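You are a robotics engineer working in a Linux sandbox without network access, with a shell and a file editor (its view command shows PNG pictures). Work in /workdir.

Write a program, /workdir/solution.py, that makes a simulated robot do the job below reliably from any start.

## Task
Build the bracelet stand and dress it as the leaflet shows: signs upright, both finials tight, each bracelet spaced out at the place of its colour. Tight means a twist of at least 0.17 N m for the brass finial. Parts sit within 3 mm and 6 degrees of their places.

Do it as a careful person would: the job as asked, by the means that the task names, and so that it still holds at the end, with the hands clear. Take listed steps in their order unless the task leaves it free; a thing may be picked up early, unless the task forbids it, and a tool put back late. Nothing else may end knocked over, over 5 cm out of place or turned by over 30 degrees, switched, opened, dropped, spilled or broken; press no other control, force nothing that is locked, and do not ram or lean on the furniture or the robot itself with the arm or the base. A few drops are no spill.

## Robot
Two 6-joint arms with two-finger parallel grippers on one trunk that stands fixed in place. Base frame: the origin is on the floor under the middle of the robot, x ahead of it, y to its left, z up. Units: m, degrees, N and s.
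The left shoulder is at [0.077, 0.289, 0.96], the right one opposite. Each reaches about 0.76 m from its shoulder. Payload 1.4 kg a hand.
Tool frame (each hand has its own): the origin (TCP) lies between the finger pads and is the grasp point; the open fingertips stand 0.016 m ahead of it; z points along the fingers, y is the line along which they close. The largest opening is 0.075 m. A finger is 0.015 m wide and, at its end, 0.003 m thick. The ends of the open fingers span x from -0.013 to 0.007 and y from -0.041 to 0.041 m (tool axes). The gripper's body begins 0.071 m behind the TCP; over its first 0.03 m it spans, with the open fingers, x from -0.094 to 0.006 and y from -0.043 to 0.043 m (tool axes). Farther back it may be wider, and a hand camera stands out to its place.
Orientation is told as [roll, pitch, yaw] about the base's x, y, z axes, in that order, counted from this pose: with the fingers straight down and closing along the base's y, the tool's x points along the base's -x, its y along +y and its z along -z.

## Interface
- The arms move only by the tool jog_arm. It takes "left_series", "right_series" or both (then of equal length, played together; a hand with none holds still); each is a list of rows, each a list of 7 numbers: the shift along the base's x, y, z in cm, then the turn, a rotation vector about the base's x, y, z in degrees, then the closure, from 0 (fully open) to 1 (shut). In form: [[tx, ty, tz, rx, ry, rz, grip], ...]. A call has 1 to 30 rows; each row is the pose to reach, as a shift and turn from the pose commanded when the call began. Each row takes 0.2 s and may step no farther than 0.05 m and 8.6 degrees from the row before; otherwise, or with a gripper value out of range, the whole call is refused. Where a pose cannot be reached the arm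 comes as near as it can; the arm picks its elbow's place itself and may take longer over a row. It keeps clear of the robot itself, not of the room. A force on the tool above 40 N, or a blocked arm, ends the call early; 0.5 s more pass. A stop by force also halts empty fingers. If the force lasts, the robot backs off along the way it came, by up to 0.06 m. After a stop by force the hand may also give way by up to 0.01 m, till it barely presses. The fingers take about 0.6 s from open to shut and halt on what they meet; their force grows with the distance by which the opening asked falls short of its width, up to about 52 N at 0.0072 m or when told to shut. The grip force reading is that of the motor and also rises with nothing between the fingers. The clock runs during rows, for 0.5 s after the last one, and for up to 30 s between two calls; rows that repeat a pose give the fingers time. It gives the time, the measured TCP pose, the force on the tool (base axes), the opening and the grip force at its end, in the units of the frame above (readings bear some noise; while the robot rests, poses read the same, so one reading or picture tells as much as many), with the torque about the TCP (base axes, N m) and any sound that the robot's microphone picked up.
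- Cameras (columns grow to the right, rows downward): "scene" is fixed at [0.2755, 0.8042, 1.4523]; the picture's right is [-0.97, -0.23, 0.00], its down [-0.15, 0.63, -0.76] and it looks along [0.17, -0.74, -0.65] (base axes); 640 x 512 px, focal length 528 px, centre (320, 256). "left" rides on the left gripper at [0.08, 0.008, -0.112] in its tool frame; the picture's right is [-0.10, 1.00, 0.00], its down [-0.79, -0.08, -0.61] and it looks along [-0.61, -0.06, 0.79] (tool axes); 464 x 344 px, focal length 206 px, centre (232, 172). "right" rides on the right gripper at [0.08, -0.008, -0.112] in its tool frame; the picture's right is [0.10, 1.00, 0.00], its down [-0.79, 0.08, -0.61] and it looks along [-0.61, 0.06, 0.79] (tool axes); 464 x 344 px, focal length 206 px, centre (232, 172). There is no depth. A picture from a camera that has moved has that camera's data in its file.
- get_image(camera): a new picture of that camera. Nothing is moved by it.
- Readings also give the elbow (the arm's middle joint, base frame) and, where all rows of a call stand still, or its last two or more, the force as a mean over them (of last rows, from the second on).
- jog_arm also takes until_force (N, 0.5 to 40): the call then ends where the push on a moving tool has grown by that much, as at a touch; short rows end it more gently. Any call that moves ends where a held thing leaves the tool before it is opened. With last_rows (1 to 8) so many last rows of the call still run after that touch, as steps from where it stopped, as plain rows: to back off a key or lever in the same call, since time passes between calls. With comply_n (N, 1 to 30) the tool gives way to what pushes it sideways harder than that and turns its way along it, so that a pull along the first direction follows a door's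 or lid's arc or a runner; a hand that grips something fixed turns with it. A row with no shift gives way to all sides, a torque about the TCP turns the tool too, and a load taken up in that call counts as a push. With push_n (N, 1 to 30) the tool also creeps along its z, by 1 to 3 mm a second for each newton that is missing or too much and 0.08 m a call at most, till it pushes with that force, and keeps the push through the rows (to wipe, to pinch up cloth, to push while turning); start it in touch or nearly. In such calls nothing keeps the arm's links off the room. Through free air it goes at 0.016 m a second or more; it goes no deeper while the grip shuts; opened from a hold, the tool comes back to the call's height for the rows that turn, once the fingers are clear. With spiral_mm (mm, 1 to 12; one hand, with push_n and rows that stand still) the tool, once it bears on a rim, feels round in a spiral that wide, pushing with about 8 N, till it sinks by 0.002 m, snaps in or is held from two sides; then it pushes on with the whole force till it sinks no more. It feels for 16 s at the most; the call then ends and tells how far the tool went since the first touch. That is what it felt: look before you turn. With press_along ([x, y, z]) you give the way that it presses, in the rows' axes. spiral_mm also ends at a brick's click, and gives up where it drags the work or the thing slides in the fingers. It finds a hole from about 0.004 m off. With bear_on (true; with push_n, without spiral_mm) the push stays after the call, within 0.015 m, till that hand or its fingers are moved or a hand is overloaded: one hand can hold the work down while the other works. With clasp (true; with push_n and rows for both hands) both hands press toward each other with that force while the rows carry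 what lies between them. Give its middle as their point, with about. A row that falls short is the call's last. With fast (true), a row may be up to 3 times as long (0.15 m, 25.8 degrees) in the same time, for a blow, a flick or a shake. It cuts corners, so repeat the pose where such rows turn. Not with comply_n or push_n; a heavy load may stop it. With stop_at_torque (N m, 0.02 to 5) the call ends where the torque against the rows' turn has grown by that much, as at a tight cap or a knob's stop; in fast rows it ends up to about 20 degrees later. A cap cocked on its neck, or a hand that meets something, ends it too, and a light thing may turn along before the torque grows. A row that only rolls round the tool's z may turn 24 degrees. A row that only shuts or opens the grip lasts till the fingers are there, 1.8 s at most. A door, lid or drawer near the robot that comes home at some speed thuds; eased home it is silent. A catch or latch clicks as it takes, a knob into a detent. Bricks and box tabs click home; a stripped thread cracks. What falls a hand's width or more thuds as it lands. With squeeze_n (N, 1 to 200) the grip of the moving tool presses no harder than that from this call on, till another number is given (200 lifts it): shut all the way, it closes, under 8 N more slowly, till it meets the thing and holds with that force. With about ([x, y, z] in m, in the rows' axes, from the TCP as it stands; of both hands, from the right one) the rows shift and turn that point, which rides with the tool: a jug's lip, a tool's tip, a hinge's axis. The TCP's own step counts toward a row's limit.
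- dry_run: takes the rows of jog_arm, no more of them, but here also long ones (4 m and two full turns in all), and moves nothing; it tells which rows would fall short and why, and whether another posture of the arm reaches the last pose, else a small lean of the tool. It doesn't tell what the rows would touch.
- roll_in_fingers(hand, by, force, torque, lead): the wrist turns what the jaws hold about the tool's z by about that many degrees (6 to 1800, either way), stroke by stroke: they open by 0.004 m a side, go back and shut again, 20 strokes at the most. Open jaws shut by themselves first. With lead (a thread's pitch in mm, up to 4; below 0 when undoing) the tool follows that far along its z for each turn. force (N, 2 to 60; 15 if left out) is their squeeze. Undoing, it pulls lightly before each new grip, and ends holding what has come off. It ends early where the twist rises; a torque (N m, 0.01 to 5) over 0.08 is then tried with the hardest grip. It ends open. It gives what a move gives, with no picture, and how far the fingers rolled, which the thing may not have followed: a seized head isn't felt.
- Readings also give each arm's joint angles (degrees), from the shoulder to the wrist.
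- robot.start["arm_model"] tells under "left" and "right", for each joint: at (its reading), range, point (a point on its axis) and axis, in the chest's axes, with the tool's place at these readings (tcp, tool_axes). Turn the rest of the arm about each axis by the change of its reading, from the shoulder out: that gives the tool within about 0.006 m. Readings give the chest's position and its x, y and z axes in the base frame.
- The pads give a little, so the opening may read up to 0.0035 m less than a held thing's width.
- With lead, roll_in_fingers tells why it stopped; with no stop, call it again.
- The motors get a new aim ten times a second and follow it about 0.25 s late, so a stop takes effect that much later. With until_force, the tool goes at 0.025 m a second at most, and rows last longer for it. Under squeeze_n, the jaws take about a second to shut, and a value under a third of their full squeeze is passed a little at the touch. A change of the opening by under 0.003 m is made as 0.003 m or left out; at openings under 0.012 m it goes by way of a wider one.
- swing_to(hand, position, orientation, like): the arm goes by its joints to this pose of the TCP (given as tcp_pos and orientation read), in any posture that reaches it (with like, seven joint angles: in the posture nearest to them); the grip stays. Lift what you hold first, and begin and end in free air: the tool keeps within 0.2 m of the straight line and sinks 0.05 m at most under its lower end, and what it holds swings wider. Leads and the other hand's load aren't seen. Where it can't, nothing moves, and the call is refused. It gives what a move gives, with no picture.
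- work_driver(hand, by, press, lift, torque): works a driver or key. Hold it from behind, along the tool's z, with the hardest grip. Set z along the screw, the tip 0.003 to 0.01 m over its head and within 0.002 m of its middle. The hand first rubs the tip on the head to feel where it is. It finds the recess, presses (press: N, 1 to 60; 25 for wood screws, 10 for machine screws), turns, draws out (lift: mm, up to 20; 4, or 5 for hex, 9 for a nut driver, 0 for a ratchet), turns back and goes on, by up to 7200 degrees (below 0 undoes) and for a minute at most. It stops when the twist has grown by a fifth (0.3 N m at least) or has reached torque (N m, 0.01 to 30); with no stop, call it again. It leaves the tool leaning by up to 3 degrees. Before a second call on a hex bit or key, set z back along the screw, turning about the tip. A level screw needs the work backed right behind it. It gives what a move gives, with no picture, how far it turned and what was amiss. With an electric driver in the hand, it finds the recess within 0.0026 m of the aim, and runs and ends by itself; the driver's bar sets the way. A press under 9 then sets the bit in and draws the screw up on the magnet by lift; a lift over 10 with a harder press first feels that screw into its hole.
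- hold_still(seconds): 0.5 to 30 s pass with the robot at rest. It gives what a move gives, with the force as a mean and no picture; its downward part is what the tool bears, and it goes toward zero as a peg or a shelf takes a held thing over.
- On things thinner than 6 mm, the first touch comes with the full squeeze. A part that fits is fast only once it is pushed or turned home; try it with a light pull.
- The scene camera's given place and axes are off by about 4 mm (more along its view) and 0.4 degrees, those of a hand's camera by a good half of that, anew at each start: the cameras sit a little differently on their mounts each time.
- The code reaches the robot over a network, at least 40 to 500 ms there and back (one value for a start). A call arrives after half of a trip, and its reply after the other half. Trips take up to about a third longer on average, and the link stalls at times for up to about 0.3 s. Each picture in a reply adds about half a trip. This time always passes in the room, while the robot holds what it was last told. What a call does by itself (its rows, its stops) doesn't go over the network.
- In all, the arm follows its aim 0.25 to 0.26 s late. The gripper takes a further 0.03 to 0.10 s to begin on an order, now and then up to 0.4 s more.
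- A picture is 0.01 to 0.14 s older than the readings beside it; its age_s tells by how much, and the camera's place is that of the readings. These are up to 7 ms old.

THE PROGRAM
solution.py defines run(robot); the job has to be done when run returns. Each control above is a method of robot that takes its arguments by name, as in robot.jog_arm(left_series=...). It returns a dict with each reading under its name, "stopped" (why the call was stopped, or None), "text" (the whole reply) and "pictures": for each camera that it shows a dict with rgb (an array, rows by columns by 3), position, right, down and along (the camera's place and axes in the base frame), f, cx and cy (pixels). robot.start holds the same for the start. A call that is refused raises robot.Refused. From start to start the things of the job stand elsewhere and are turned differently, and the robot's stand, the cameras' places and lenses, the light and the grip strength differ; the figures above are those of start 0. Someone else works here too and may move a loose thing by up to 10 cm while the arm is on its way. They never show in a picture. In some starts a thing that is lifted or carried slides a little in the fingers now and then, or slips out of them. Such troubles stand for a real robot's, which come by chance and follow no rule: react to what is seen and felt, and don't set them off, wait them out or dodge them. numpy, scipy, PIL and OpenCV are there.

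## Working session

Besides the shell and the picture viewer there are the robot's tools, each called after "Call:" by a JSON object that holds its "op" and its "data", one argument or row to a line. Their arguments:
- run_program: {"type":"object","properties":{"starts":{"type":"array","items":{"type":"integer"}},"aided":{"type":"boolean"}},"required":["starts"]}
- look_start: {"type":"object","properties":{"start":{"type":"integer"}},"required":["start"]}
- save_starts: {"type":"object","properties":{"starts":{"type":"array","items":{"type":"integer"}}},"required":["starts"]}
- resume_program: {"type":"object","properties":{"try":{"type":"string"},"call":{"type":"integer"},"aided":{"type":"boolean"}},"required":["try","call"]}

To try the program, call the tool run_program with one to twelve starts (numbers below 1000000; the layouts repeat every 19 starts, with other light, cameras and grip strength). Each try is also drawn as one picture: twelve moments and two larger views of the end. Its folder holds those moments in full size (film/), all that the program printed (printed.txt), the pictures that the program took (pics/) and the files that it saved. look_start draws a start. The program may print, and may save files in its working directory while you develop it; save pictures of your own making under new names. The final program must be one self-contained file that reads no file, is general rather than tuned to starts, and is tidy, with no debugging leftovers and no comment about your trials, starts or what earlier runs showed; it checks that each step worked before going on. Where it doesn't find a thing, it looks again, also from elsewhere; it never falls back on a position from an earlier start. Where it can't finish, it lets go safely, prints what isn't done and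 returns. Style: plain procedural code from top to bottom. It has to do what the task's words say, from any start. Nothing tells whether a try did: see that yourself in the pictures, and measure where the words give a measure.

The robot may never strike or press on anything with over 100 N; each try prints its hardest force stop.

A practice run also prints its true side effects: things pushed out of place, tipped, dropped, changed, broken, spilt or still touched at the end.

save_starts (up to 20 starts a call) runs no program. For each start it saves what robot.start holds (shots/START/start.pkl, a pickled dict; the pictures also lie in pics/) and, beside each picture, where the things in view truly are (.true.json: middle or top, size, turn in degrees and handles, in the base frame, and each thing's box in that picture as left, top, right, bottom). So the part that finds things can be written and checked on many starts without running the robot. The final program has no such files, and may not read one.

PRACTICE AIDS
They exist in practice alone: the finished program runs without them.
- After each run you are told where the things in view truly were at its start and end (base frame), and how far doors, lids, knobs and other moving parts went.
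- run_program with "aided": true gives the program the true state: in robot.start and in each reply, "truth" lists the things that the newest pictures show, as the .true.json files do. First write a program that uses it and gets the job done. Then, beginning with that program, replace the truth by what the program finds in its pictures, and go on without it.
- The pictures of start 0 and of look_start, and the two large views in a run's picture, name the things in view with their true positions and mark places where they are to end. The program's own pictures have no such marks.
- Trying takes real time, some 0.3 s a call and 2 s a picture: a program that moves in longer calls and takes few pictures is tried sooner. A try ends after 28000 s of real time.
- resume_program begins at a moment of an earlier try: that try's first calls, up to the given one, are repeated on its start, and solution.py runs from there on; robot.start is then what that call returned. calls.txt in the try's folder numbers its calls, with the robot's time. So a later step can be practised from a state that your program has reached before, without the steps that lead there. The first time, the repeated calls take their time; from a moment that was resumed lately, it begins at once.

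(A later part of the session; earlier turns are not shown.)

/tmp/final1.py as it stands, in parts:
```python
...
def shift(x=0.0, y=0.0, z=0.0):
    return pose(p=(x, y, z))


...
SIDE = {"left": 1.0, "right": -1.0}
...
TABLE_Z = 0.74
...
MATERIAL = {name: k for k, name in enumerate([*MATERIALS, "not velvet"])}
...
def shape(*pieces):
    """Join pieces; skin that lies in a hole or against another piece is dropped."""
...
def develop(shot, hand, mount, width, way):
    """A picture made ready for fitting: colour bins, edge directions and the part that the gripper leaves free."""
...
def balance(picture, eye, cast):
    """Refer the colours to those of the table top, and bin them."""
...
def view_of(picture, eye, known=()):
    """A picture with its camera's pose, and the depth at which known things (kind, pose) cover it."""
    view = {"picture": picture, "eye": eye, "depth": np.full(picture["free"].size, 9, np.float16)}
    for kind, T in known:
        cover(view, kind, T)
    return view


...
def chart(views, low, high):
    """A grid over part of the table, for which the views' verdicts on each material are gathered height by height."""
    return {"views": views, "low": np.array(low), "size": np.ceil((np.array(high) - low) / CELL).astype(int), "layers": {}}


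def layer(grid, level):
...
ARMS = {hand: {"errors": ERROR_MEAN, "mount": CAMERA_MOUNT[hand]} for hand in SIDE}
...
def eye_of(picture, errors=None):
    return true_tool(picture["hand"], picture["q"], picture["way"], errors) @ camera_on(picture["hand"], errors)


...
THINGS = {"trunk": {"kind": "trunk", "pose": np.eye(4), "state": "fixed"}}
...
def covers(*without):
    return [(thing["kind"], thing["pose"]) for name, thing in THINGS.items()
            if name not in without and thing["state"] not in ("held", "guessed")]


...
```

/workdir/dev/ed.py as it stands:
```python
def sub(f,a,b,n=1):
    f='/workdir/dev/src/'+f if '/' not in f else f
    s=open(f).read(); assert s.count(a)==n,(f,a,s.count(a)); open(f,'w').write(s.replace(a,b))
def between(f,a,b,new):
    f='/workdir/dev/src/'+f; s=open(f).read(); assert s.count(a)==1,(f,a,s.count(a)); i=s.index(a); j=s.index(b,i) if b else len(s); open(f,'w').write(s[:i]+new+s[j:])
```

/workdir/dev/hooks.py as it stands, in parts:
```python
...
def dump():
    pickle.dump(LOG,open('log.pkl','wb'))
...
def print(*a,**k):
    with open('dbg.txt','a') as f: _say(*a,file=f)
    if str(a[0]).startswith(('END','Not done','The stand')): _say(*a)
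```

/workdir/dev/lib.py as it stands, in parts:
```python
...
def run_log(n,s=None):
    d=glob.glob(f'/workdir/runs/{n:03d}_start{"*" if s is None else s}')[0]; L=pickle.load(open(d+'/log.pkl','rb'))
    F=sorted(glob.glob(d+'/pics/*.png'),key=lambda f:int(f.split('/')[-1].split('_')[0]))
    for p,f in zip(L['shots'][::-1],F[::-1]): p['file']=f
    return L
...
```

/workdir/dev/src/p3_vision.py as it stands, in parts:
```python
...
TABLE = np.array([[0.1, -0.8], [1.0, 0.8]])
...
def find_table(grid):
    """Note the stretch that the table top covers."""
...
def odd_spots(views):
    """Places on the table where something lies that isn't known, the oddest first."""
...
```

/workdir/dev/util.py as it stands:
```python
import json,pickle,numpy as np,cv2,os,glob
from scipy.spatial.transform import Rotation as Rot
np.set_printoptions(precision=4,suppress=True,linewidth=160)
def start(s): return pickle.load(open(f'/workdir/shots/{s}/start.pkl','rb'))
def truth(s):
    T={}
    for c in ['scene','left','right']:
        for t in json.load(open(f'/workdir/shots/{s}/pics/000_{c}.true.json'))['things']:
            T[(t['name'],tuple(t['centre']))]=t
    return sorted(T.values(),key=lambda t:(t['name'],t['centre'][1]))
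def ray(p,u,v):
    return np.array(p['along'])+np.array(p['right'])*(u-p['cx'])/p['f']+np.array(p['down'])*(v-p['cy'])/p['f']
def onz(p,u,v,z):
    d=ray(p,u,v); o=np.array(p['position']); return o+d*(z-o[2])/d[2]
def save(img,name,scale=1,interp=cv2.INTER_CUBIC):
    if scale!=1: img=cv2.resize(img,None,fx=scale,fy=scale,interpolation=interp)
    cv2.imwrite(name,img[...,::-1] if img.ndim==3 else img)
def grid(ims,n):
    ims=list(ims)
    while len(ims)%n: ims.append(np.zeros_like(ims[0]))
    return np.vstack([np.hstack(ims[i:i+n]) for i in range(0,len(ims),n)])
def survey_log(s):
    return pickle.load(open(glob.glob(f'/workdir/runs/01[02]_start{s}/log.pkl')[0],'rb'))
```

```bash
cd /workdir/dev && sed -n 395,470p src/p3_vision.py && grep -n "TABLE" src/*.py
```

```text
    """Likely poses of a kind of thing near one place."""
    return [entry for rest in rests for entry in try_poses(kind, rest, *scan(kind, rest, views, centre, reach), views, 3)]


def find(kind, views, rests, tries=6):
    """The same anywhere on the table. A lying bracelet shows little colour from above, so every place is tried for it."""
    grid, found = chart(views, TABLE[0] - 0.05, TABLE[1]), []
    for rest in rests:
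        poses = hunches(kind, rest, grid, 300)
        if (kind, rest) == ("bracelet", "lying"):
            x, y = [np.arange(low + 0.05, high, 0.1) for low, high in TABLE.T]
            tiles = [scan(kind, rest, views, (u, v, TABLE_Z), 0.07) for u in x for v in y]
            poses = np.vstack([poses] + [near[np.argsort(-scores)[:4]] for near, scores in tiles])
        found += try_poses(kind, rest, poses, sum(likeness(kind, poses, views, 60)), views, tries)
    return found


def middle_of(kind, T):
    return (T @ SHAPES[kind]["middle"])[..., :3, 3]


def fit_freely(kind, T, views):
    """Search widely about a pose, for a thing that leans on another. Gives the pose and its merit."""
    turn = np.clip(0.9 / SHAPES[kind]["radius"], 7, 28)
    for part in (1, 1, 0.6, 0.35):
        poses = scatter(T, part * np.array([9, 9, 7, turn, turn, turn]), 500, pose(spin(z=100 * part)[:3, :3], middle_of(kind, T)))
        T = poses[np.argmax(sum(likeness(kind, poses, views, 60)))]
    return settle_on(kind, T, views, [2, 2, 2, turn / 5, turn / 5, turn / 5])


def print_up(T, views):
    """A sign's pose, turned in its plane so that its print lies in the upper half."""
    y, z = np.meshgrid(spaced(0.023, 0.001), spaced(0.023, 0.001))
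    points, toward = np.c_[np.zeros(y.size), y.ravel(), z.ravel()], np.zeros(3)
    for view in views:
        X = put(inv(view["eye"]) @ T, points)
        seen, place = in_sight(view["picture"], X, project(view["picture"], X))
        shade = tints_of(view["picture"], place)[:, 2].reshape(y.shape)
        detail = np.abs(shade - cv2.GaussianBlur(shade, (0, 0), 2.5)).ravel()
        toward += (detail - detail.mean()) @ points * (seen & (view["depth"][place] > X[:, 2] - 0.004)).mean() ** 4
    return T @ max(turns(0, 90), key=lambda turn: turn[:3, 2] @ toward)


def hues_of(T, views):
    """For a bracelet, the share of its outside that shows each colour; white is the lack of any."""
    skin, dyes = SHAPES["bracelet"]["skin"], [np.zeros((20, len(HUES)))]
    skin = skin[skin[:, 6] == MATERIAL["laced"]]
    for view in best_views(views, T, 8):
        camera = inv(view["eye"]) @ T
        X = put(camera, skin[:, :3])
        seen, place = in_sight(view["picture"], X, project(view["picture"], X))
        seen &= (view["depth"][place] > X[:, 2] - 0.006) & ((unit(X) * (skin[:, 3:6] @ camera[:3, :3].T)).sum(1) < -0.2)
        dyes.append(DYE_TABLE[view["picture"]["bins"][place[seen]]])
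    shares = np.sqrt(np.vstack(dyes).mean(0))
    return dict(zip([*HUES, "white"], [*shares, 0.45 - shares.max()]))


def find_table(grid):
    """Note the stretch that the table top covers."""
    bare = cv2.morphologyEx((layer(grid, 0)[MATERIAL["table"]] > 0.15).astype(np.uint8), cv2.MORPH_OPEN, np.ones((3, 3)))
    x, y = [grid["low"][k] + CELL * np.arange(grid["size"][k]) for k in (0, 1)]
    near = x[np.argmax(bare[:, np.abs(y) < 0.55].mean(1) > 0.12)]
    across = y[bare[(x > near) & (x < near + 0.4)].mean(0) > 0.3]
    TABLE[:] = [[near, across.min(initial=-0.5)], [near + 0.65, across.max(initial=0.5)]]


def odd_spots(views):
    """Places on the table where something lies that isn't known, the oddest first."""
    grid = chart(views, TABLE[0] + 0.008, TABLE[1] - 0.02)
    odd = cv2.GaussianBlur(np.maximum(0.2 - layer(grid, 0)[MATERIAL["table"]], 0), (0, 0), 4)
    cells, spots = np.argwhere(odd > -1)[np.argsort(-odd.ravel())[:np.count_nonzero(odd > 0.1)]], []
    places = np.c_[grid["low"] + CELL * cells, np.full(len(cells), TABLE_Z + 0.02)]
    places = places[room_round(places[:, None], 0.0, ["table", "unknown"]) > 0.01] if len(cells) else places
    while len(places):
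        spots.append(places[0])
        places = places[np.linalg.norm(places - places[0], axis=1) > 0.05]
src/p2_shapes.py:5:TABLE_Z = 0.74
src/p3_vision.py:25:COLOUR_TABLE, DYE_TABLE = colour_tables()
src/p3_vision.py:78:    X = put(inv(eye), np.stack([x.ravel(), y.ravel(), np.full(x.size, TABLE_Z)], -1))
src/p3_vision.py:155:            sums[0, some] += near * (weight * COLOUR_TABLE[picture["bins"][place], skin[:, 6].astype(int)]).sum(1)
src/p3_vision.py:228:TABLE = np.array([[0.1, -0.8], [1.0, 0.8]])
src/p3_vision.py:232:    return ((points[..., :2] >= TABLE[0] + margin) & (points[..., :2] <= TABLE[1] - margin)).all(-1)
src/p3_vision.py:243:        points = np.stack([x.ravel(), y.ravel(), np.full(x.size, TABLE_Z + 2 * CELL * level)], -1)
src/p3_vision.py:250:            total[seen] += weight[:, None] * COLOUR_TABLE[view["picture"]["bins"][place[seen]]]
src/p3_vision.py:275:    places = np.c_[grid["low"] + CELL * cells, np.full(len(cells), TABLE_Z)]
src/p3_vision.py:370:    thing["pose"] = moved(T, (TABLE_Z + height - T[2, 3]) * AXES[2])
src/p3_vision.py:375:    heights = np.full(len(places), TABLE_Z)
src/p3_vision.py:387:    places = np.array([[centre[0] + x, centre[1] + y, TABLE_Z] for x in steps for y in steps if np.hypot(x, y) <= reach])
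src/p3_vision.py:401:    grid, found = chart(views, TABLE[0] - 0.05, TABLE[1]), []
src/p3_vision.py:405:            x, y = [np.arange(low + 0.05, high, 0.1) for low, high in TABLE.T]
src/p3_vision.py:406:            tiles = [scan(kind, rest, views, (u, v, TABLE_Z), 0.07) for u in x for v in y]
src/p3_vision.py:447:        dyes.append(DYE_TABLE[view["picture"]["bins"][place[seen]]])
src/p3_vision.py:458:    TABLE[:] = [[near, across.min(initial=-0.5)], [near + 0.65, across.max(initial=0.5)]]
src/p3_vision.py:463:    grid = chart(views, TABLE[0] + 0.008, TABLE[1] - 0.02)
src/p3_vision.py:466:    places = np.c_[grid["low"] + CELL * cells, np.full(len(cells), TABLE_Z + 0.02)]
src/p4_calib.py:128:        base, misfits = fit_errors(found, pose(rot([0, 0, yaw_of(base)]), np.r_[base[:2, 3], TABLE_Z + 0.028]))
src/p5_room.py:32:        room = np.minimum(room, (flat[:, 2] - radii - TABLE_Z) * (8 if "table" in close else 1))
src/p7_look.py:255:    THINGS["unknown"] = {"kind": "high clutter", "pose": shift(z=TABLE_Z), "state": "guessed"}
src/p7_look.py:288:        spots = [[TABLE[0, 0] + x, SIDE[hand] * y, TABLE_Z] for x, y in ((0.1, 0.2), (0.1, 0.33), (0.1, 0.46), (0.36, 0.45), (0.42, 0.27))]
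src/p8_plan.py:139:    x, y = np.meshgrid(np.arange(TABLE[0, 0] + 0.03, 0.62, 0.025), np.arange(-0.6, 0.61, 0.025))
src/p8_plan.py:140:    places = np.c_[x.ravel(), y.ravel(), np.full(x.size, TABLE_Z)]
src/p8_plan.py:160:    poses = [moved(T, (TABLE_Z + RANDOM.uniform(0.004, 0.014) - put(T, SHAPES[kind]["edges"][:, :3])[:, 2].min()) * UP) for T in poses]
src/p9_carry.py:202:            if picks or thing["rest"] == "leaning" or floor > TABLE_Z:
src/p9_carry.py:250:    poses = line(start, min(TABLE_Z - put(start, SHAPES[kind]["edges"][:, :3])[:, 2].min(), 0) * UP, 60)
src/p9_carry.py:262:    sunk = put(T, SHAPES[kind]["edges"][:, :3])[:, 2].min() < TABLE_Z - 0.005
src/p9_carry.py:310:    centre, finds = np.r_[middle_of(kind, thing["pose"])[:2], TABLE_Z + 0.02], []
src/pa_base.py:17:    return pose(rot(rows[..., 2:] * UP), rows * [1, 1, 0] + (TABLE_Z + 0.028) * UP)
src/pa_base.py:38:    return [np.array([max(x, TABLE[0, 0] + 0.112), y, 0]) for x in np.linspace(*stretch, 6) for y in np.linspace(-0.06, 0.06, 13)]
src/pa_base.py:51:    outlines = [points[np.argsort(points[:, 2] > TABLE_Z + 0.05, kind="stable")[:80]] for points in outlines]
```

```bash
cd /workdir/dev && cat rp6.py && cat lib.py | head -80 && ls runs | tail -30
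```

```text
exec(open('/workdir/dev/lib.py').read())
_accept=accept
def accept(kind,found,views,extra=0.):
    before=set(THINGS); r=_accept(kind,found,views,extra)
    ms=[[m for m,_,T in found if T is THINGS[n]['pose']][0] for n in sorted(set(THINGS)-before)]
    rest=[m for m,_,T in found if could_be_new(kind,T)]
    if ms: O.append('%s %.2f/%.2f'%(kind[:4],min(ms),max(rest,default=0)))
    return r
for a in sys.argv[1:]:
    n,s=map(int,a.split(':')); L=run_log(n,s); cnt=62; st=L['marks'][0][2]
    for h in SIDE: ARMS[h].update(st['arms'][h])
    P=[]
    for p in L['shots'][:cnt]:
        p=dict(p,rgb=cv2.imread(p['file'])[...,::-1].copy()); h=p['cam']; P.append(develop(p,h,ARMS[h]['mount'],p['w'],p['way'])); balance(P[-1],eye_of(P[-1]),ARMS[h]['cast'])
    O=[]; t0=time.process_time(); V=start_afresh(P,st['things']['base']['pose']); gather_all(V); o=[]
    for n,t in THINGS.items():
        if n in('trunk','base','unknown'): continue
        e=min(np.linalg.norm((t['pose']-w['pose'])[:2,3])*1000 for w in st['things'].values() if w['kind']==t['kind'])
        if e>(25 if n=='leaflet' else 3): o.append('%s %.0fmm'%(n,e))
    print(a,'%.0fs'%(time.process_time()-t0),' '.join(O),'|',o,[n for k in STOCK for n in missing(k)],flush=True)
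import sys,time; sys.path.insert(0,'/workdir/dev')
from util import *
for _f in sorted(glob.glob('/workdir/dev/src/p*.py')): exec(compile(open(_f).read(),_f,'exec'))
bare=view_of
def overlay(view,items,k=2,mask=False):
    pic=view['picture']; im=cv2.resize(np.clip(pic['smooth'],0,255).astype(np.uint8),None,fx=k,fy=k,interpolation=cv2.INTER_CUBIC)
    if mask: im[cv2.resize(pic['free'].astype(np.uint8),None,fx=k,fy=k,interpolation=cv2.INTER_NEAREST)==0,0]+=60
    for kind,T in items:
        f=trace(view,kind,T,2)
        if f:
            for u in project(pic,put(inv(view['eye'])@T,f['points'])): cv2.circle(im,tuple(np.int32((u+.5)*k)),max(1,k//3),(0,255,0),-1)
    return im[::-1,::-1]
def true_things(s):
    out=[]
    for t in truth(s):
        n=t['name']; c=np.array(t['centre']); y=t['yaw']
        if 'base' in n: out.append(('base',pose(rot([0,0,y+90]),[c[0],c[1],.768])))
        elif 'post' in n: out.append((n.split()[0]+' post',pose(rot([0,0,y+90]),[c[0],c[1],.746])))
        elif 'collar' in n: out.append(('collar',pose(rot([0,0,y]),c)))
        elif 'velvet' in n: out.append(('bar',pose(rot([0,0,y]),c)))
        elif 'bracelet' in n: out.append(('bracelet',pose(rot([0,0,y])@rot([0,t['tilt'],0]),c)))
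    S=sorted([t['centre'] for t in truth(s) if 'sign' in t['name']])
    if len(S)==3: out+=[(k+' sign',pose(p=c)) for k,c in zip(('red','cream','black'),S)]
    return out
def oldcam(h,p,q,way,tau,mount):
    T=forward(h,q+p[:6]+p[17:23]*way+p[23:29]*tau+p[29:35]*np.tanh(tau/.1)); sh=pose(p=shoulder(h))
    return sh@pose(rot([p[9],p[10],0]),p[6:9]/1000)@inv(sh)@T@pose(rot(p[11:14]),p[14:17]/1000)@mount
def true_views(s):
    CAL=pickle.load(open('/tmp/cal.pkl','rb')); OUT=pickle.load(open('/tmp/sight.pkl','rb')); L,M=survey_log(s); V=[]
    for h in SIDE:
        o=OUT[s,h]; W=[]
        for x in o['S']:
            p=L[x['i']]; pic=develop(p,h,o['mount'],p['w'],p['way']); W.append(bare(pic,oldcam(h,CAL[s,h],x['q'],x['way'],x['tau'],o['mount'])))
        t=np.vstack([table_pixels(v['picture'],v['eye']) for v in W]); t=t[t[:,2]>np.percentile(t[:,2],45)]; cast=np.median(t,0)
        for v in W: balance(v['picture'],v['eye'],cast)
        V+=W
    return V
def more_things(s):
    T=true_things(s); d=dict(T)
    T.append(('holder',pose(p=np.r_[(d['short post'][:2,3]+d['tall post'][:2,3])/2,.753]))); T.append(('rack',pose(p=np.r_[d["cream sign"][:2,3],.752])))
    return T
def crop(v,items,at,size=.09,k=6):
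    X=put(inv(v['eye']),[at])[0]; u=project(v['picture'],X); r=int(size*206/X[2]); 
    if not in_sight(v['picture'],X,u)[0]: return None
    im=overlay(v,items,k)[::-1,::-1]; return cv2.resize(cv2.getRectSubPix(np.ascontiguousarray(im),(2*r*k,2*r*k),tuple((u+.5)*k)),(460,460),interpolation=cv2.INTER_AREA)[::-1,::-1]
def load_survey(s):
    L,M=survey_log(s); P=[]
    for h in SIDE:
        fit_mount(h,[develop(p,h,CAMERA_MOUNT[h],p['w'],p['way']) for p in L if p['cam']==h and p['w']>.07])
        P+=[develop(p,h,ARMS[h]['mount'],p['w'],p['way']) for p in L if p['cam']==h]
    return P
def cal_views(s):
    """views by the program's own calibration, and the pose that takes truth into that frame"""
    P=load_survey(s)
    if not os.path.exists(f'/tmp/c{s}.pkl'):
        B=calibrate(P); pickle.dump((B,{h:dict(ARMS[h]) for h in SIDE}),open(f'/tmp/c{s}.pkl','wb'))
    B,A=pickle.load(open(f'/tmp/c{s}.pkl','rb'))
    for h in SIDE: ARMS[h].update(A[h]); fit_cast(h,[p for p in P if p['hand']==h])
    return [view_of(p,eye_of(p),[('trunk',np.eye(4))]) for p in P],B,B@inv(dict(true_things(s))['base'])
LAST=[]
def dbg(*a): LAST[:]=a
def run_log(n,s=None):
    d=glob.glob(f'/workdir/runs/{n:03d}_start{"*" if s is None else s}')[0]; L=pickle.load(open(d+'/log.pkl','rb'))
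    F=sorted(glob.glob(d+'/pics/*.png'),key=lambda f:int(f.split('/')[-1].split('_')[0]))
    for p,f in zip(L['shots'][::-1],F[::-1]): p['file']=f
    return L
def shot_view(p,cov=()):
    if 'rgb' not in p: p['rgb']=cv2.imread(p['file'])[...,::-1].copy()
    h=p['cam']; ARMS[h].update(p['arm']); pic=develop(p,h,ARMS[h]['mount'],p['w'],p['way'])
    if 'cast' in ARMS[h]: balance(pic,eye_of(pic),ARMS[h]['cast'])
    return view_of(pic,eye_of(pic),cov)
def zoom(v,items,at,size=.05,px=300,gain=1):
    X=put(inv(v['eye']),[at])[0]; u=project(v['picture'],X); r=size*v['picture']['f']/X[2]; k=px/(2*r)
    M=np.array([[k,0,px/2-k*u[0]],[0,k,px/2-k*u[1]]]); im=np.clip(255*(cv2.warpAffine(v['picture']['smooth'],M,(px,px),flags=cv2.INTER_CUBIC).clip(0)*gain/255)**.8,0,255).astype(np.uint8)
    for kind,T in items:
        f=trace(v,kind,T,2)
        if f:
            for w in project(v['picture'],put(inv(v['eye'])@T,f['points'])): cv2.circle(im,tuple(np.int32(np.round(M@[w[0],w[1],1]))),1,(0,255,0),-1)
    return im[::-1,::-1]
def load_run(n,s,count=None):ls: cannot access 'runs': No such file or directory
```

```bash
cd /workdir/dev && sed -n 222,282p src/p3_vision.py && sed -n 240,330p src/p7_look.py && sed -n 132,156p src/p8_plan.py; ls /workdir/runs | tail -60 | tr '\n' ' '
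```

```text
# ---------------------------------------------------------------- finding things on the table

CELL = 0.004
SHARES_ROOM = [{"bracelet", "tray"}, {"short post", "tall post", "holder"}, {"cream sign", "black sign", "red sign", "rack"}]
TABLE = np.array([[0.1, -0.8], [1.0, 0.8]])


def on_table(points, margin):
    return ((points[..., :2] >= TABLE[0] + margin) & (points[..., :2] <= TABLE[1] - margin)).all(-1)


def chart(views, low, high):
    """A grid over part of the table, for which the views' verdicts on each material are gathered height by height."""
    return {"views": views, "low": np.array(low), "size": np.ceil((np.array(high) - low) / CELL).astype(int), "layers": {}}


def layer(grid, level):
    if level not in grid["layers"]:
        x, y = np.meshgrid(*[grid["low"][k] + CELL * np.arange(grid["size"][k]) for k in (0, 1)], indexing="ij")
        points = np.stack([x.ravel(), y.ravel(), np.full(x.size, TABLE_Z + 2 * CELL * level)], -1)
        total, weights = np.zeros((x.size, len(MATERIAL)), np.float32), np.full(x.size, 1, np.float32)
        for view in grid["views"]:
            X = put(inv(view["eye"]), points)
            seen, place = in_sight(view["picture"], X, project(view["picture"], X))
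            seen = np.nonzero(seen & (view["depth"][place] > X[:, 2] - 0.01))[0]
            weight = (np.maximum((X[seen] ** 2).sum(1), 0.09) ** -1.5).astype(np.float32) / 3
            total[seen] += weight[:, None] * COLOUR_TABLE[view["picture"]["bins"][place[seen]]]
            weights[seen] += weight
        grid["layers"][level] = (total / weights[:, None]).T.reshape(-1, *x.shape).copy()
    return grid["layers"][level]


def yaws_for(kind, rest):
    period = RESTS[kind][rest][1]
    return spaced(period / 2, np.clip(0.35 / SHAPES[kind]["radius"], 5, 15))


def hunches(kind, rest, grid, count):
    """The poses on the grid, lying in one way, whose colours fit best."""
    resting, skin = RESTS[kind][rest][0], SHAPES[kind]["skin"]
    best, best_yaw = np.full(grid["size"], -1.0), np.zeros(grid["size"])
    for yaw in yaws_for(kind, rest):
        T = spin(z=yaw) @ resting
        shown = skin[skin[:, 3:6] @ T[:3, :3].T @ [-0.5, 0, 0.85] > 0.2][:48]
        score = np.zeros(grid["size"], np.float32)
        for (x, y, z), material in zip(put(T, shown[:, :3]) / CELL, shown[:, 6].astype(int)):
            score += np.roll(layer(grid, round(z / 2))[material], (-round(x), -round(y)), (0, 1)) / len(shown)
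        best_yaw[score > best], best = yaw, np.maximum(best, score)
    cells = np.argwhere((best >= cv2.dilate(best, np.ones((3, 3)))) & (best > -0.3))
    cells = cells[np.argsort(-best[tuple(cells.T)])]
    cells = cells[on_table(grid["low"] + CELL * cells, 0.0)][:count]
    places = np.c_[grid["low"] + CELL * cells, np.full(len(cells), TABLE_Z)]
    return pose(rot(best_yaw[tuple(cells.T)][:, None] * AXES[2]), places) @ resting


def scatter(T, spread, count, axes=None):
    """Poses strewn about a pose by the spread (3 mm, 3 degrees) in the given axes; the first is the pose itself."""
    steps = np.random.default_rng(1).normal(size=(count, 6)) * spread * (np.arange(count) > 0)[:, None]
    axes = pose(p=T[:3, 3]) if axes is None else axes
    for leniency in (0, 0, 0, 0.06, 0.12):
        LEADS.clear()
        gatherer(views)
        if not any(map(missing, kinds)):
            return
        follow_up(robot, views, kinds, [] if leniency else visited, leniency)
    gatherer(views)
    if unseen := [name for kind in kinds for name in missing(kind)]:
        raise RuntimeError("not found: " + ", ".join(unseen))


def start_afresh(pictures, base):
    """Forget all but the table and the base. Gives the pictures' views."""
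    for name in list(THINGS)[1:]:
        del THINGS[name]
    THINGS["unknown"] = {"kind": "high clutter", "pose": shift(z=TABLE_Z), "state": "guessed"}
    views = [view_of(picture, eye_of(picture), covers()) for picture in pictures]
    if views:
        find_table(chart(views, (0.1, -0.8), (1.0, 0.8)))
        enter("base", "base", base, views)
    return views


def name_bracelets(views):
    """Give each bracelet the name of its colour."""
    rings = [THINGS.pop(name) for name in STOCK["bracelet"][1]]
    shares = [hues_of(ring["pose"], views) for ring in rings]
    for k, colour in zip(*linear_sum_assignment([list(share.values()) for share in shares], maximize=True)):
        THINGS[list(shares[k])[colour] + " bracelet"] = rings[k]


def agreed(base):
    if base is None:
        raise RuntimeError("the pictures don't agree on where the base is")
    return base


def look_round(robot, aside):
    """Learn the arms' errors and where everything is: first from high up, then from nearer."""
    start_afresh([], None)
    (left, seen_left), (right, seen_right) = survey(robot, "left", aside), survey(robot, "right", aside)
    base = blend(seen_left, seen_right, [0.5])[0]
    for hand, seen in zip(SIDE, (seen_left, seen_right)):
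        ARMS[hand]["errors"][1, :2] += 1000 * (base - seen)[:2, 3]
    base = agreed(calibrate(left + right, base, (("base", 7), ("base", 4))))
    views = start_afresh(left + right, base)
    take_stock(robot, views, gather_tall, ["leaflet", "bar", "tall post"])
    for hand in ("right", "left"):
        spots = [[TABLE[0, 0] + x, SIDE[hand] * y, TABLE_Z] for x, y in ((0.1, 0.2), (0.1, 0.33), (0.1, 0.46), (0.36, 0.45), (0.42, 0.27))]
        views += circle(robot, hand, base[:3, 3], 0.23, 6, ["base"]) + [look_at(robot, hand, np.array(spot), 0.27) for spot in spots]
    pictures = [view["picture"] for view in views if view]
    views = start_afresh(pictures, agreed(calibrate(pictures, base)))
    take_stock(robot, views, gather_all, STOCK)
    del THINGS["unknown"]
    name_bracelets(views)
    for thing in THINGS.values():
        if thing["kind"] in HANDLING:
            set_down(thing)


def get_bearings(robot):
    """Look round, and again from other places if that doesn't show everything."""
    for aside in np.array([[0, 0, 0, 0, 0, 0], [-0.015, -0.03, 0, -8, 2, 5], [-0.01, 0.03, 0.01, 8, 0, -5]]):
        try:
            return look_round(robot, aside)
        except mishaps(robot) as trouble:
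            print(trouble)
        for hand in SIDE:
            make_way(robot, hand)
    raise LookupError("the things on the table can't be made out")
    return {key: station[3] for key, station in found.items()}


def free_spots(name, keep_clear):
    """Poses on the table with much room round a thing, within easy reach and off the plan rows that the base will pass.
    Gives the way it lies and the pose, roughly the best first."""
    kind, spots = THINGS[name]["kind"], []
    x, y = np.meshgrid(np.arange(TABLE[0, 0] + 0.03, 0.62, 0.025), np.arange(-0.6, 0.61, 0.025))
    places = np.c_[x.ravel(), y.ravel(), np.full(x.size, TABLE_Z)]
    reach = np.hypot(places[:, 0] - shoulder("left")[0], np.abs(places[:, 1]) - shoulder("left")[1])
    for rest, unsteady in PARKED.get(kind, {"upright": 0}).items():
        resting, period = RESTS[kind][rest]
        resting = moved(resting, middle_of(kind, resting) * [-1, -1, 0] - 0.0025 * ((kind, rest) == ("bracelet", "upright")) * UP)
        for yaw in np.arange(0, max(period, 90), 15):
            poses = moved(spin(z=yaw) @ resting, places)
            points = put(poses, SHAPES[kind]["edges"][:40, :3])
            off_way = sweep_room(keep_clear, points.reshape(-1, 3)).reshape(len(poses), -1).min(1)
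            room = np.minimum(room_round(points, 0.0, [name, "table"]), off_way)
            costs = 100 * (0.04 - room) + 10 * np.abs(reach - 0.37) + 2 * np.linalg.norm(places - THINGS[name]["pose"][:3, 3], axis=1)
            free = (room > 0.012) & on_table(points, 0.02 + 0.04 * unsteady).all(1) & (reach > 0.22)
            spots += zip((costs + unsteady + 0.5 * np.log(RANDOM.random(len(costs))))[free], [rest] * free.sum(), poses[free])
    return [spot[1:] for spot in sorted(spots, key=lambda spot: spot[0])]


def askew(kind, P, limit):
060_start49 060_start50 060_start53 060_start54 061_start59 061_start60 061_start63 061_start64 061_start66 061_start67 061_start69 062_start57 062_start58 062_start65 062_start68 062_start72 062_start73 062_start74 063_start100 063_start101 063_start102 063_start103 063_start104 063_start105 063_start106 064_start107 064_start108 064_start109 064_start110 064_start111 064_start112 064_start113 065_start114 065_start115 065_start116 065_start117 065_start118 065_start119 065_start120 066_start121 066_start122 066_start123 066_start124 066_start125 066_start126 066_start127 067_start122 067_start128 067_start129 067_start130 067_start131 067_start132 067_start133 068_start134 068_start135 068_start136 068_start137 068_start138 068_start139 068_start140 
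```

```bash
cd /workdir/dev && export OMP_NUM_THREADS=1 OPENBLAS_NUM_THREADS=1 && grep -n "def survey" -A28 src/p7_look.py && head -30 ../runs/068_start136/dbg.txt | cut -c1-200; python - <<'E'
exec(open('/workdir/dev/lib.py').read())
L=run_log(68,136); print(''.join(p['cam'][0] for p in L['shots'][:140])); print(L['marks'][0][2]['table'])
E
```

```text
82:def survey(robot, hand, aside):
83-    """Picture the table from high up with one hand, that far aside from the usual poses, and learn its arm's errors.
84-    Gives the pictures and the base's pose."""
85-    make_way(robot, hand)
86-    grip(robot, hand, FULL_OPEN)
87-    pictures, postures = [], np.array([posture(hand, *place) for place in SURVEY + aside])
88-    postures = postures[np.isfinite(strain(postures))]
89-    for q in postures[::5]:
90-        travel(robot, hand, q)
91-        pictures.append(snap(robot, hand))
92-    fit_mount(hand, pictures)
93-    grip(robot, hand, 0.0)
94-    for q in postures[::-1]:
95-        travel(robot, hand, q)
96-        pictures.append(snap(robot, hand))
97-    base = rough_errors(hand, pictures)
98-    if base is not None:
99-        pictures += [view["picture"] for view in circle(robot, hand, base[:3, 3], 0.41, 4)]
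100-        base = first_calibration(hand, pictures)
101-    if base is None:
102-        raise RuntimeError(f"the {hand} camera didn't show the base clearly")
103-    return pictures, base
104-
105-
106-def enter(name, kind, T, views, rest="upright", state="loose"):
107-    THINGS[name] = {"kind": kind, "pose": T, "rest": rest, "state": state, "tried": [], "missed": []}
108-    for view in views:
109-        cover(view, kind, T)
110-
  follow bracelet upright [0.388 -0.128 0.776] 3
  follow bracelet upright [0.387 -0.177 0.772] 3
  follow tray upright [0.797 -0.772 0.748] 3
  follow None None [0.304 -0.552 0.760] 3
  follow None None [0.304 -0.604 0.760] 3
  follow None None [0.356 -0.552 0.760] 3
  follow tray upright [0.772 -0.801 0.748] 3
  follow None None [0.304 -0.792 0.760] 3
  follow None None [0.352 -0.640 0.760] 3
  follow None None [0.356 -0.792 0.760] 3
  follow None None [0.352 -0.608 0.760] 3
  follow None None [0.304 -0.740 0.760] 3
  follow None None [0.304 -0.256 0.760] 3
  follow tray upright [0.752 -0.789 0.748] 3
  follow tray upright [0.812 -0.795 0.747] 3
  follow None None [0.304 -0.792 0.760] 3
  follow None None [0.304 -0.632 0.760] 3
  follow None None [0.348 -0.656 0.760] 3
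  follow tray upright [0.708 -0.797 0.748] 3
  follow tray upright [0.784 -0.782 0.748] 3
  follow None None [0.304 -0.792 0.760] 3
  follow None None [0.304 -0.644 0.760] 3
  follow None None [0.352 -0.660 0.760] 3
not found: tray 2
  follow bracelet upright [0.388 -0.128 0.774] 3
  follow tray upright [0.795 -0.765 0.748] 3
  follow tray upright [0.827 -0.792 0.748] 0
  follow None None [0.324 -0.596 0.760] 3
  follow None None [0.340 -0.548 0.760] 3
  follow None None [0.348 -0.640 0.760] 3
llllllllllllllllllllrrrrrrrrrrrrrrrrrrrrrrrrrrrrrrrlllllllllllrrrrrrrrrrrrrrrrrrrrrrrrrrrrrrrrrrrrrrrrrrrrrrrrrrrrrrrrrrrrrrrrrrrrrlllllllll
[[ 0.296 -0.8  ]
 [ 0.946  0.796]]
```

```bash
cd /workdir/dev && export OMP_NUM_THREADS=1 OPENBLAS_NUM_THREADS=1 && cat > tb1.py <<'E'
exec(open('/workdir/dev/lib.py').read())
os.makedirs('/tmp/tb',exist_ok=True)
ds=sorted(glob.glob('/workdir/runs/06[0-8]_start*'))[int(sys.argv[1])::2]
for d in ds:
    n,s=int(d.split('/')[-1][:3]),int(d.split('start')[-1])
    try:
        L=run_log(n,s); st=L['marks'][0][2]
        for h in SIDE: ARMS[h].update(st['arms'][h])
        P=[]
        for p in L['shots'][:62]:
            p=dict(p,rgb=cv2.imread(p['file'])[...,::-1].copy()); h=p['cam']; P.append(develop(p,h,ARMS[h]['mount'],p['w'],p['way'])); balance(P[-1],eye_of(P[-1]),ARMS[h]['cast'])
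        for name in list(THINGS)[1:]: del THINGS[name]
        THINGS["unknown"] = {"kind": "high clutter", "pose": shift(z=TABLE_Z), "state": "guessed"}
        V=[view_of(p,eye_of(p),covers()) for p in P]
        out=[layer(chart(V[:k],(0.1,-0.9),(1.0,0.9)),0)[MATERIAL['table']] for k in (40,62)]
        pickle.dump((out,st['table']),open(f'/tmp/tb/{n}_{s}.pkl','wb'))
    except Exception as e: print(d,repr(e))
E
(python tb1.py 0 & python tb1.py 1; wait) 2>&1 | tail; ls /tmp/tb | wc -l
```

```text
63
```

```bash
cd /workdir/dev && rm -f /tmp/o.png && python - <<'E'
import pickle,cv2,numpy as np
rows=[]
for names in (['68_136','66_127','66_124'],['64_109','68_135','68_140']):
    r=[]
    for n in names:
        out,t=pickle.load(open(f'/tmp/tb/{n}.pkl','rb'))
        im=np.vstack([np.clip(128+o[::-1,::-1]*200,0,255).astype(np.uint8) for o in out]); im=cv2.cvtColor(im,cv2.COLOR_GRAY2BGR)
        cv2.putText(im,n,(5,15),0,.5,(0,0,255),1); r.append(np.pad(im,((3,3),(3,3),(0,0))))
    rows.append(np.hstack(r))
cv2.imwrite('/tmp/o.png',np.vstack(rows))
E
```

```text
(no output)
```

View /tmp/o.png

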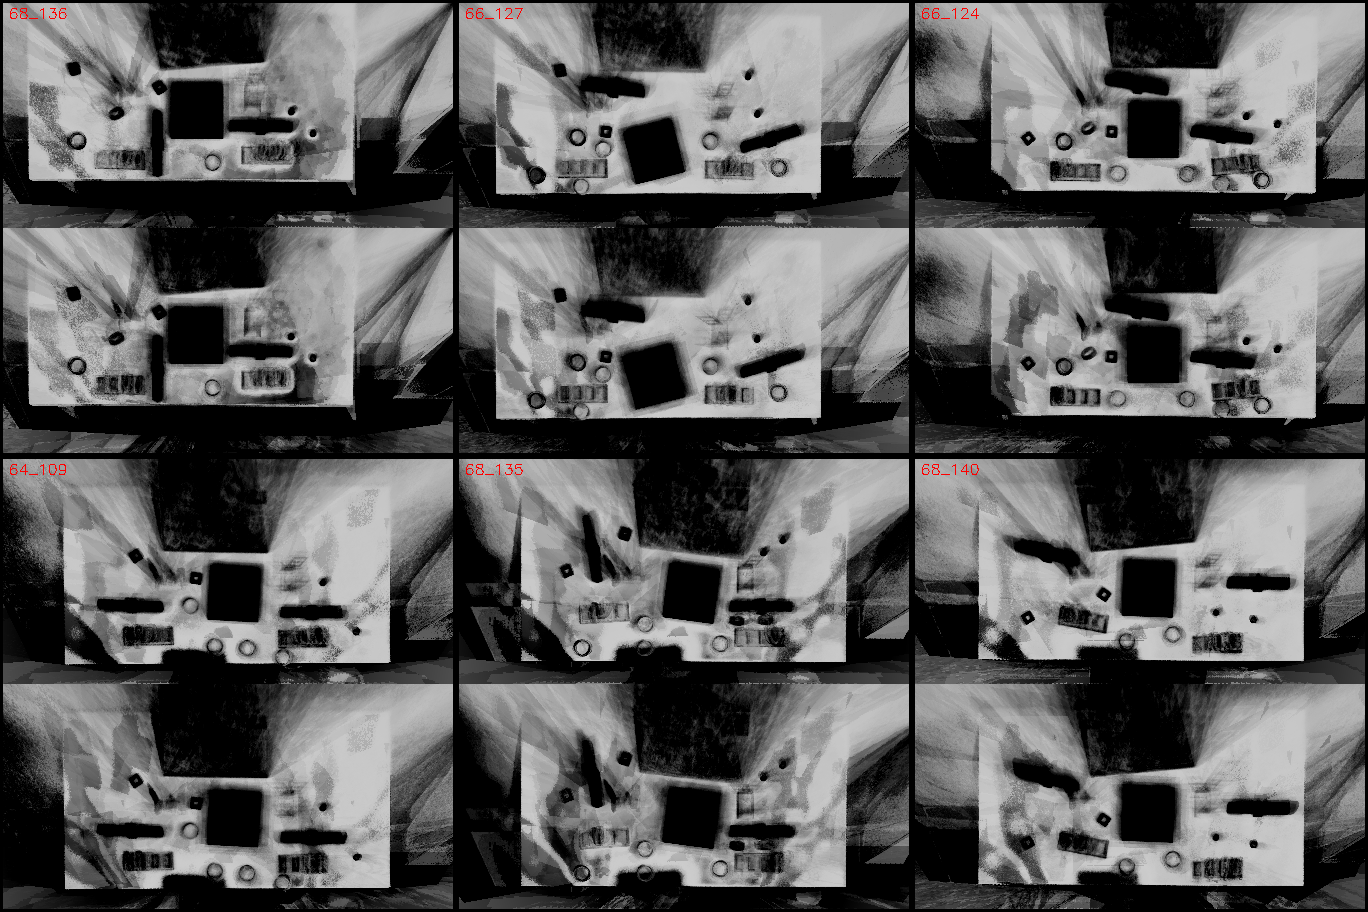

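```bash
cd /workdir/dev && cat > tb2.py <<'E'
import pickle,cv2,numpy as np,glob,collections
CELL=.004; R=collections.defaultdict(list)
for f in sorted(glob.glob('/tmp/tb/*.pkl')):
    out,t=pickle.load(open(f,'rb')); s=int(f.split('_')[-1][:-4])
    for top in out:
        x,y=.1+CELL*np.arange(top.shape[0]),-.9+CELL*np.arange(top.shape[1])
        bare = cv2.morphologyEx((top > 0.15).astype(np.uint8), cv2.MORPH_OPEN, np.ones((3, 3)))
        near = x[np.argmax(bare[:, np.abs(y) < 0.55].mean(1) > 0.12)]
        across=top[(x>near)&(x<near+.3)].mean(0); rise=np.roll(across,-2)-np.roll(across,2); rise[:2]=rise[-2:]=0
        n=round(1.3/CELL); sc=rise[:-n]-rise[n:]; k=sc.argmax(); other=sc[np.abs(np.arange(len(sc))-k)>4].max()
        R[s%19].append((round(near,3),round(y[k],3),round(sc[k],2),round(other,2)))
for l in sorted(R):
    a=np.array(R[l]); print(l,len(a),'near',a[:,0].min(),a[:,0].max(),'right',a[:,1].min(),a[:,1].max(),'score min',a[:,2].min(),'rival max',a[:,3].max())
E
python tb2.py
```

```text
0 6 near 0.288 0.292 right -0.7 -0.696 score min 1.4600000381469727 rival max 0.1599999964237213
1 6 near 0.196 0.196 right -0.656 -0.648 score min 1.409999966621399 rival max 0.20000000298023224
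2 6 near 0.188 0.188 right -0.656 -0.648 score min 1.2300000190734863 rival max 0.17000000178813934
3 6 near 0.292 0.296 right -0.504 -0.504 score min 1.6699999570846558 rival max 0.20999999344348907
4 4 near 0.188 0.188 right -0.6 -0.596 score min 1.7200000286102295 rival max 0.30000001192092896
5 6 near 0.188 0.192 right -0.604 -0.596 score min 1.690000057220459 rival max 0.23000000417232513
6 8 near 0.248 0.252 right -0.548 -0.544 score min 1.7200000286102295 rival max 0.20999999344348907
7 10 near 0.192 0.196 right -0.656 -0.652 score min 1.4700000286102295 rival max 0.1599999964237213
8 10 near 0.244 0.248 right -0.6 -0.596 score min 1.3700000047683716 rival max 0.28999999165534973
9 6 near 0.148 0.164 right -0.648 -0.644 score min 1.690000057220459 rival max 0.18000000715255737
10 8 near 0.244 0.248 right -0.704 -0.7 score min 1.2599999904632568 rival max 0.23999999463558197
11 8 near 0.228 0.232 right -0.548 -0.544 score min 1.7699999809265137 rival max 0.2199999988079071
12 8 near 0.292 0.292 right -0.552 -0.544 score min 1.4700000286102295 rival max 0.20000000298023224
13 4 near 0.24 0.24 right -0.548 -0.544 score min 1.7100000381469727 rival max 0.17000000178813934
14 4 near 0.184 0.184 right -0.652 -0.648 score min 1.649999976158142 rival max 0.14000000059604645
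15 8 near 0.192 0.196 right -0.6 -0.596 score min 1.649999976158142 rival max 0.17000000178813934
16 8 near 0.228 0.232 right -0.556 -0.552 score min 1.559999942779541 rival max 0.12999999523162842
17 6 near 0.288 0.292 right -0.6 -0.596 score min 1.2999999523162842 rival max 0.18000000715255737
18 4 near 0.244 0.248 right -0.6 -0.596 score min 1.5 rival max 0.12999999523162842
```

```bash
cd /workdir/dev && export OMP_NUM_THREADS=1 OPENBLAS_NUM_THREADS=1 && cp -r src /tmp/src_bak18 && python - <<'E'
from ed import *
between('p3_vision.py','def find_table(grid):','def odd_spots(views):','''def find_table(views):
    """Note the stretch that the table top covers. Its ends are the pair of sharp edges that lie its length apart."""
    grid = chart(views, (0.1, -0.9), (1.0, 0.9))
    top = layer(grid, 0)[MATERIAL["table"]]
    bare = cv2.morphologyEx((top > 0.15).astype(np.uint8), cv2.MORPH_OPEN, np.ones((3, 3)))
    x, y = [grid["low"][k] + CELL * np.arange(grid["size"][k]) for k in (0, 1)]
    near = x[np.argmax(bare[:, np.abs(y) < 0.55].mean(1) > 0.12)]
    across, length = top[(x >= near) & (x < near + 0.3)].mean(0), round(TABLE_SIZE[1] / CELL)
    rise = across[4:] - across[:-4]
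    corner = np.array([near, y[2 + np.argmax(rise[:-length] - rise[length:])]])
    TABLE[:] = corner, corner + TABLE_SIZE


''')
sub('p3_vision.py','TABLE = np.array([[0.1, -0.8], [1.0, 0.8]])','TABLE_SIZE = np.array([0.65, 1.3])\nTABLE = np.array([[0.1, -0.8], [1.0, 0.8]])')
sub('p7_look.py','find_table(chart(views, (0.1, -0.8), (1.0, 0.8)))','find_table(views)')
E
sed -n 450,475p src/p3_vision.py; cat ed.py
```

```text
    return dict(zip([*HUES, "white"], [*shares, 0.45 - shares.max()]))


def find_table(views):
    """Note the stretch that the table top covers. Its ends are the pair of sharp edges that lie its length apart."""
    grid = chart(views, (0.1, -0.9), (1.0, 0.9))
    top = layer(grid, 0)[MATERIAL["table"]]
    bare = cv2.morphologyEx((top > 0.15).astype(np.uint8), cv2.MORPH_OPEN, np.ones((3, 3)))
    x, y = [grid["low"][k] + CELL * np.arange(grid["size"][k]) for k in (0, 1)]
    near = x[np.argmax(bare[:, np.abs(y) < 0.55].mean(1) > 0.12)]
    across, length = top[(x >= near) & (x < near + 0.3)].mean(0), round(TABLE_SIZE[1] / CELL)
    rise = across[4:] - across[:-4]
    corner = np.array([near, y[2 + np.argmax(rise[:-length] - rise[length:])]])
    TABLE[:] = corner, corner + TABLE_SIZE


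def odd_spots(views):
    """Places on the table where something lies that isn't known, the oddest first."""
    grid = chart(views, TABLE[0] + 0.008, TABLE[1] - 0.02)
    odd = cv2.GaussianBlur(np.maximum(0.2 - layer(grid, 0)[MATERIAL["table"]], 0), (0, 0), 4)
    cells, spots = np.argwhere(odd > -1)[np.argsort(-odd.ravel())[:np.count_nonzero(odd > 0.1)]], []
    places = np.c_[grid["low"] + CELL * cells, np.full(len(cells), TABLE_Z + 0.02)]
    places = places[room_round(places[:, None], 0.0, ["table", "unknown"]) > 0.01] if len(cells) else places
    while len(places):
        spots.append(places[0])
        places = places[np.linalg.norm(places - places[0], axis=1) > 0.05]
def sub(f,a,b,n=1):
    f='/workdir/dev/src/'+f if '/' not in f else f
    s=open(f).read(); assert s.count(a)==n,(f,a,s.count(a)); open(f,'w').write(s.replace(a,b))
def between(f,a,b,new):
    f='/workdir/dev/src/'+f; s=open(f).read(); assert s.count(a)==1,(f,a,s.count(a)); i=s.index(a); j=s.index(b,i) if b else len(s); open(f,'w').write(s[:i]+new+s[j:])
```

```bash
cd /workdir/dev && cat > tb2.py <<'E'
import pickle,cv2,numpy as np,glob,collections
CELL=.004; R=collections.defaultdict(list)
for f in sorted(glob.glob('/tmp/tb/*.pkl')):
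    out,t=pickle.load(open(f,'rb')); s=int(f.split('_')[-1][:-4])
    for top in out:
        x,y=.1+CELL*np.arange(top.shape[0]),-.9+CELL*np.arange(top.shape[1])
        bare = cv2.morphologyEx((top > 0.15).astype(np.uint8), cv2.MORPH_OPEN, np.ones((3, 3)))
        m=bare[:, np.abs(y) < 0.55].mean(1); near = x[np.argmax(m > 0.12)]
        along=top[x<.45][:,np.abs(y)<.5].mean(1); rise=along[4:]-along[:-4]; k=rise.argmax(); other=rise[np.abs(np.arange(len(rise))-k)>4].max()
        R[s%19].append((round(near,3),round(x[k+2],3),round(rise[k],2),round(other,2),m[x<near-.01].max()))
for l in sorted(R):
    a=np.array(R[l]).round(3); print(l,len(a),'near',a[:,0].min(),a[:,0].max(),'new',a[:,1].min(),a[:,1].max(),'score min',a[:,2].min(),'rival max',a[:,3].max(),'old rival',a[:,4].max())
E
python tb2.py
```

```text
0 6 near 0.288 0.292 new 0.28 0.284 score min 0.88 rival max 0.16 old rival 0.0
1 6 near 0.196 0.196 new 0.196 0.196 score min 0.69 rival max 0.3 old rival 0.0
2 6 near 0.188 0.188 new 0.184 0.184 score min 0.71 rival max 0.26 old rival 0.015
3 6 near 0.292 0.296 new 0.284 0.288 score min 0.81 rival max 0.13 old rival 0.0
4 4 near 0.188 0.188 new 0.184 0.184 score min 0.7 rival max 0.17 old rival 0.0
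5 6 near 0.188 0.192 new 0.188 0.192 score min 0.74 rival max 0.28 old rival 0.0
6 8 near 0.248 0.252 new 0.248 0.252 score min 0.94 rival max 0.16 old rival 0.0
7 10 near 0.192 0.196 new 0.192 0.192 score min 0.69 rival max 0.18 old rival 0.011
8 10 near 0.244 0.248 new 0.24 0.244 score min 0.95 rival max 0.14 old rival 0.058
9 6 near 0.148 0.164 new 0.136 0.196 score min 0.26 rival max 0.23 old rival 0.098
10 8 near 0.244 0.248 new 0.244 0.244 score min 1.04 rival max 0.14 old rival 0.051
11 8 near 0.228 0.232 new 0.228 0.228 score min 1.07 rival max 0.14 old rival 0.058
12 8 near 0.292 0.292 new 0.28 0.288 score min 0.88 rival max 0.17 old rival 0.047
13 4 near 0.24 0.24 new 0.232 0.236 score min 1.08 rival max 0.18 old rival 0.011
14 4 near 0.184 0.184 new 0.176 0.18 score min 0.76 rival max 0.25 old rival 0.033
15 8 near 0.192 0.196 new 0.188 0.192 score min 0.7 rival max 0.23 old rival 0.0
16 8 near 0.228 0.232 new 0.228 0.228 score min 1.01 rival max 0.07 old rival 0.029
17 6 near 0.288 0.292 new 0.284 0.284 score min 0.93 rival max 0.19 old rival 0.033
18 4 near 0.244 0.248 new 0.24 0.244 score min 1.12 rival max 0.13 old rival 0.029
```

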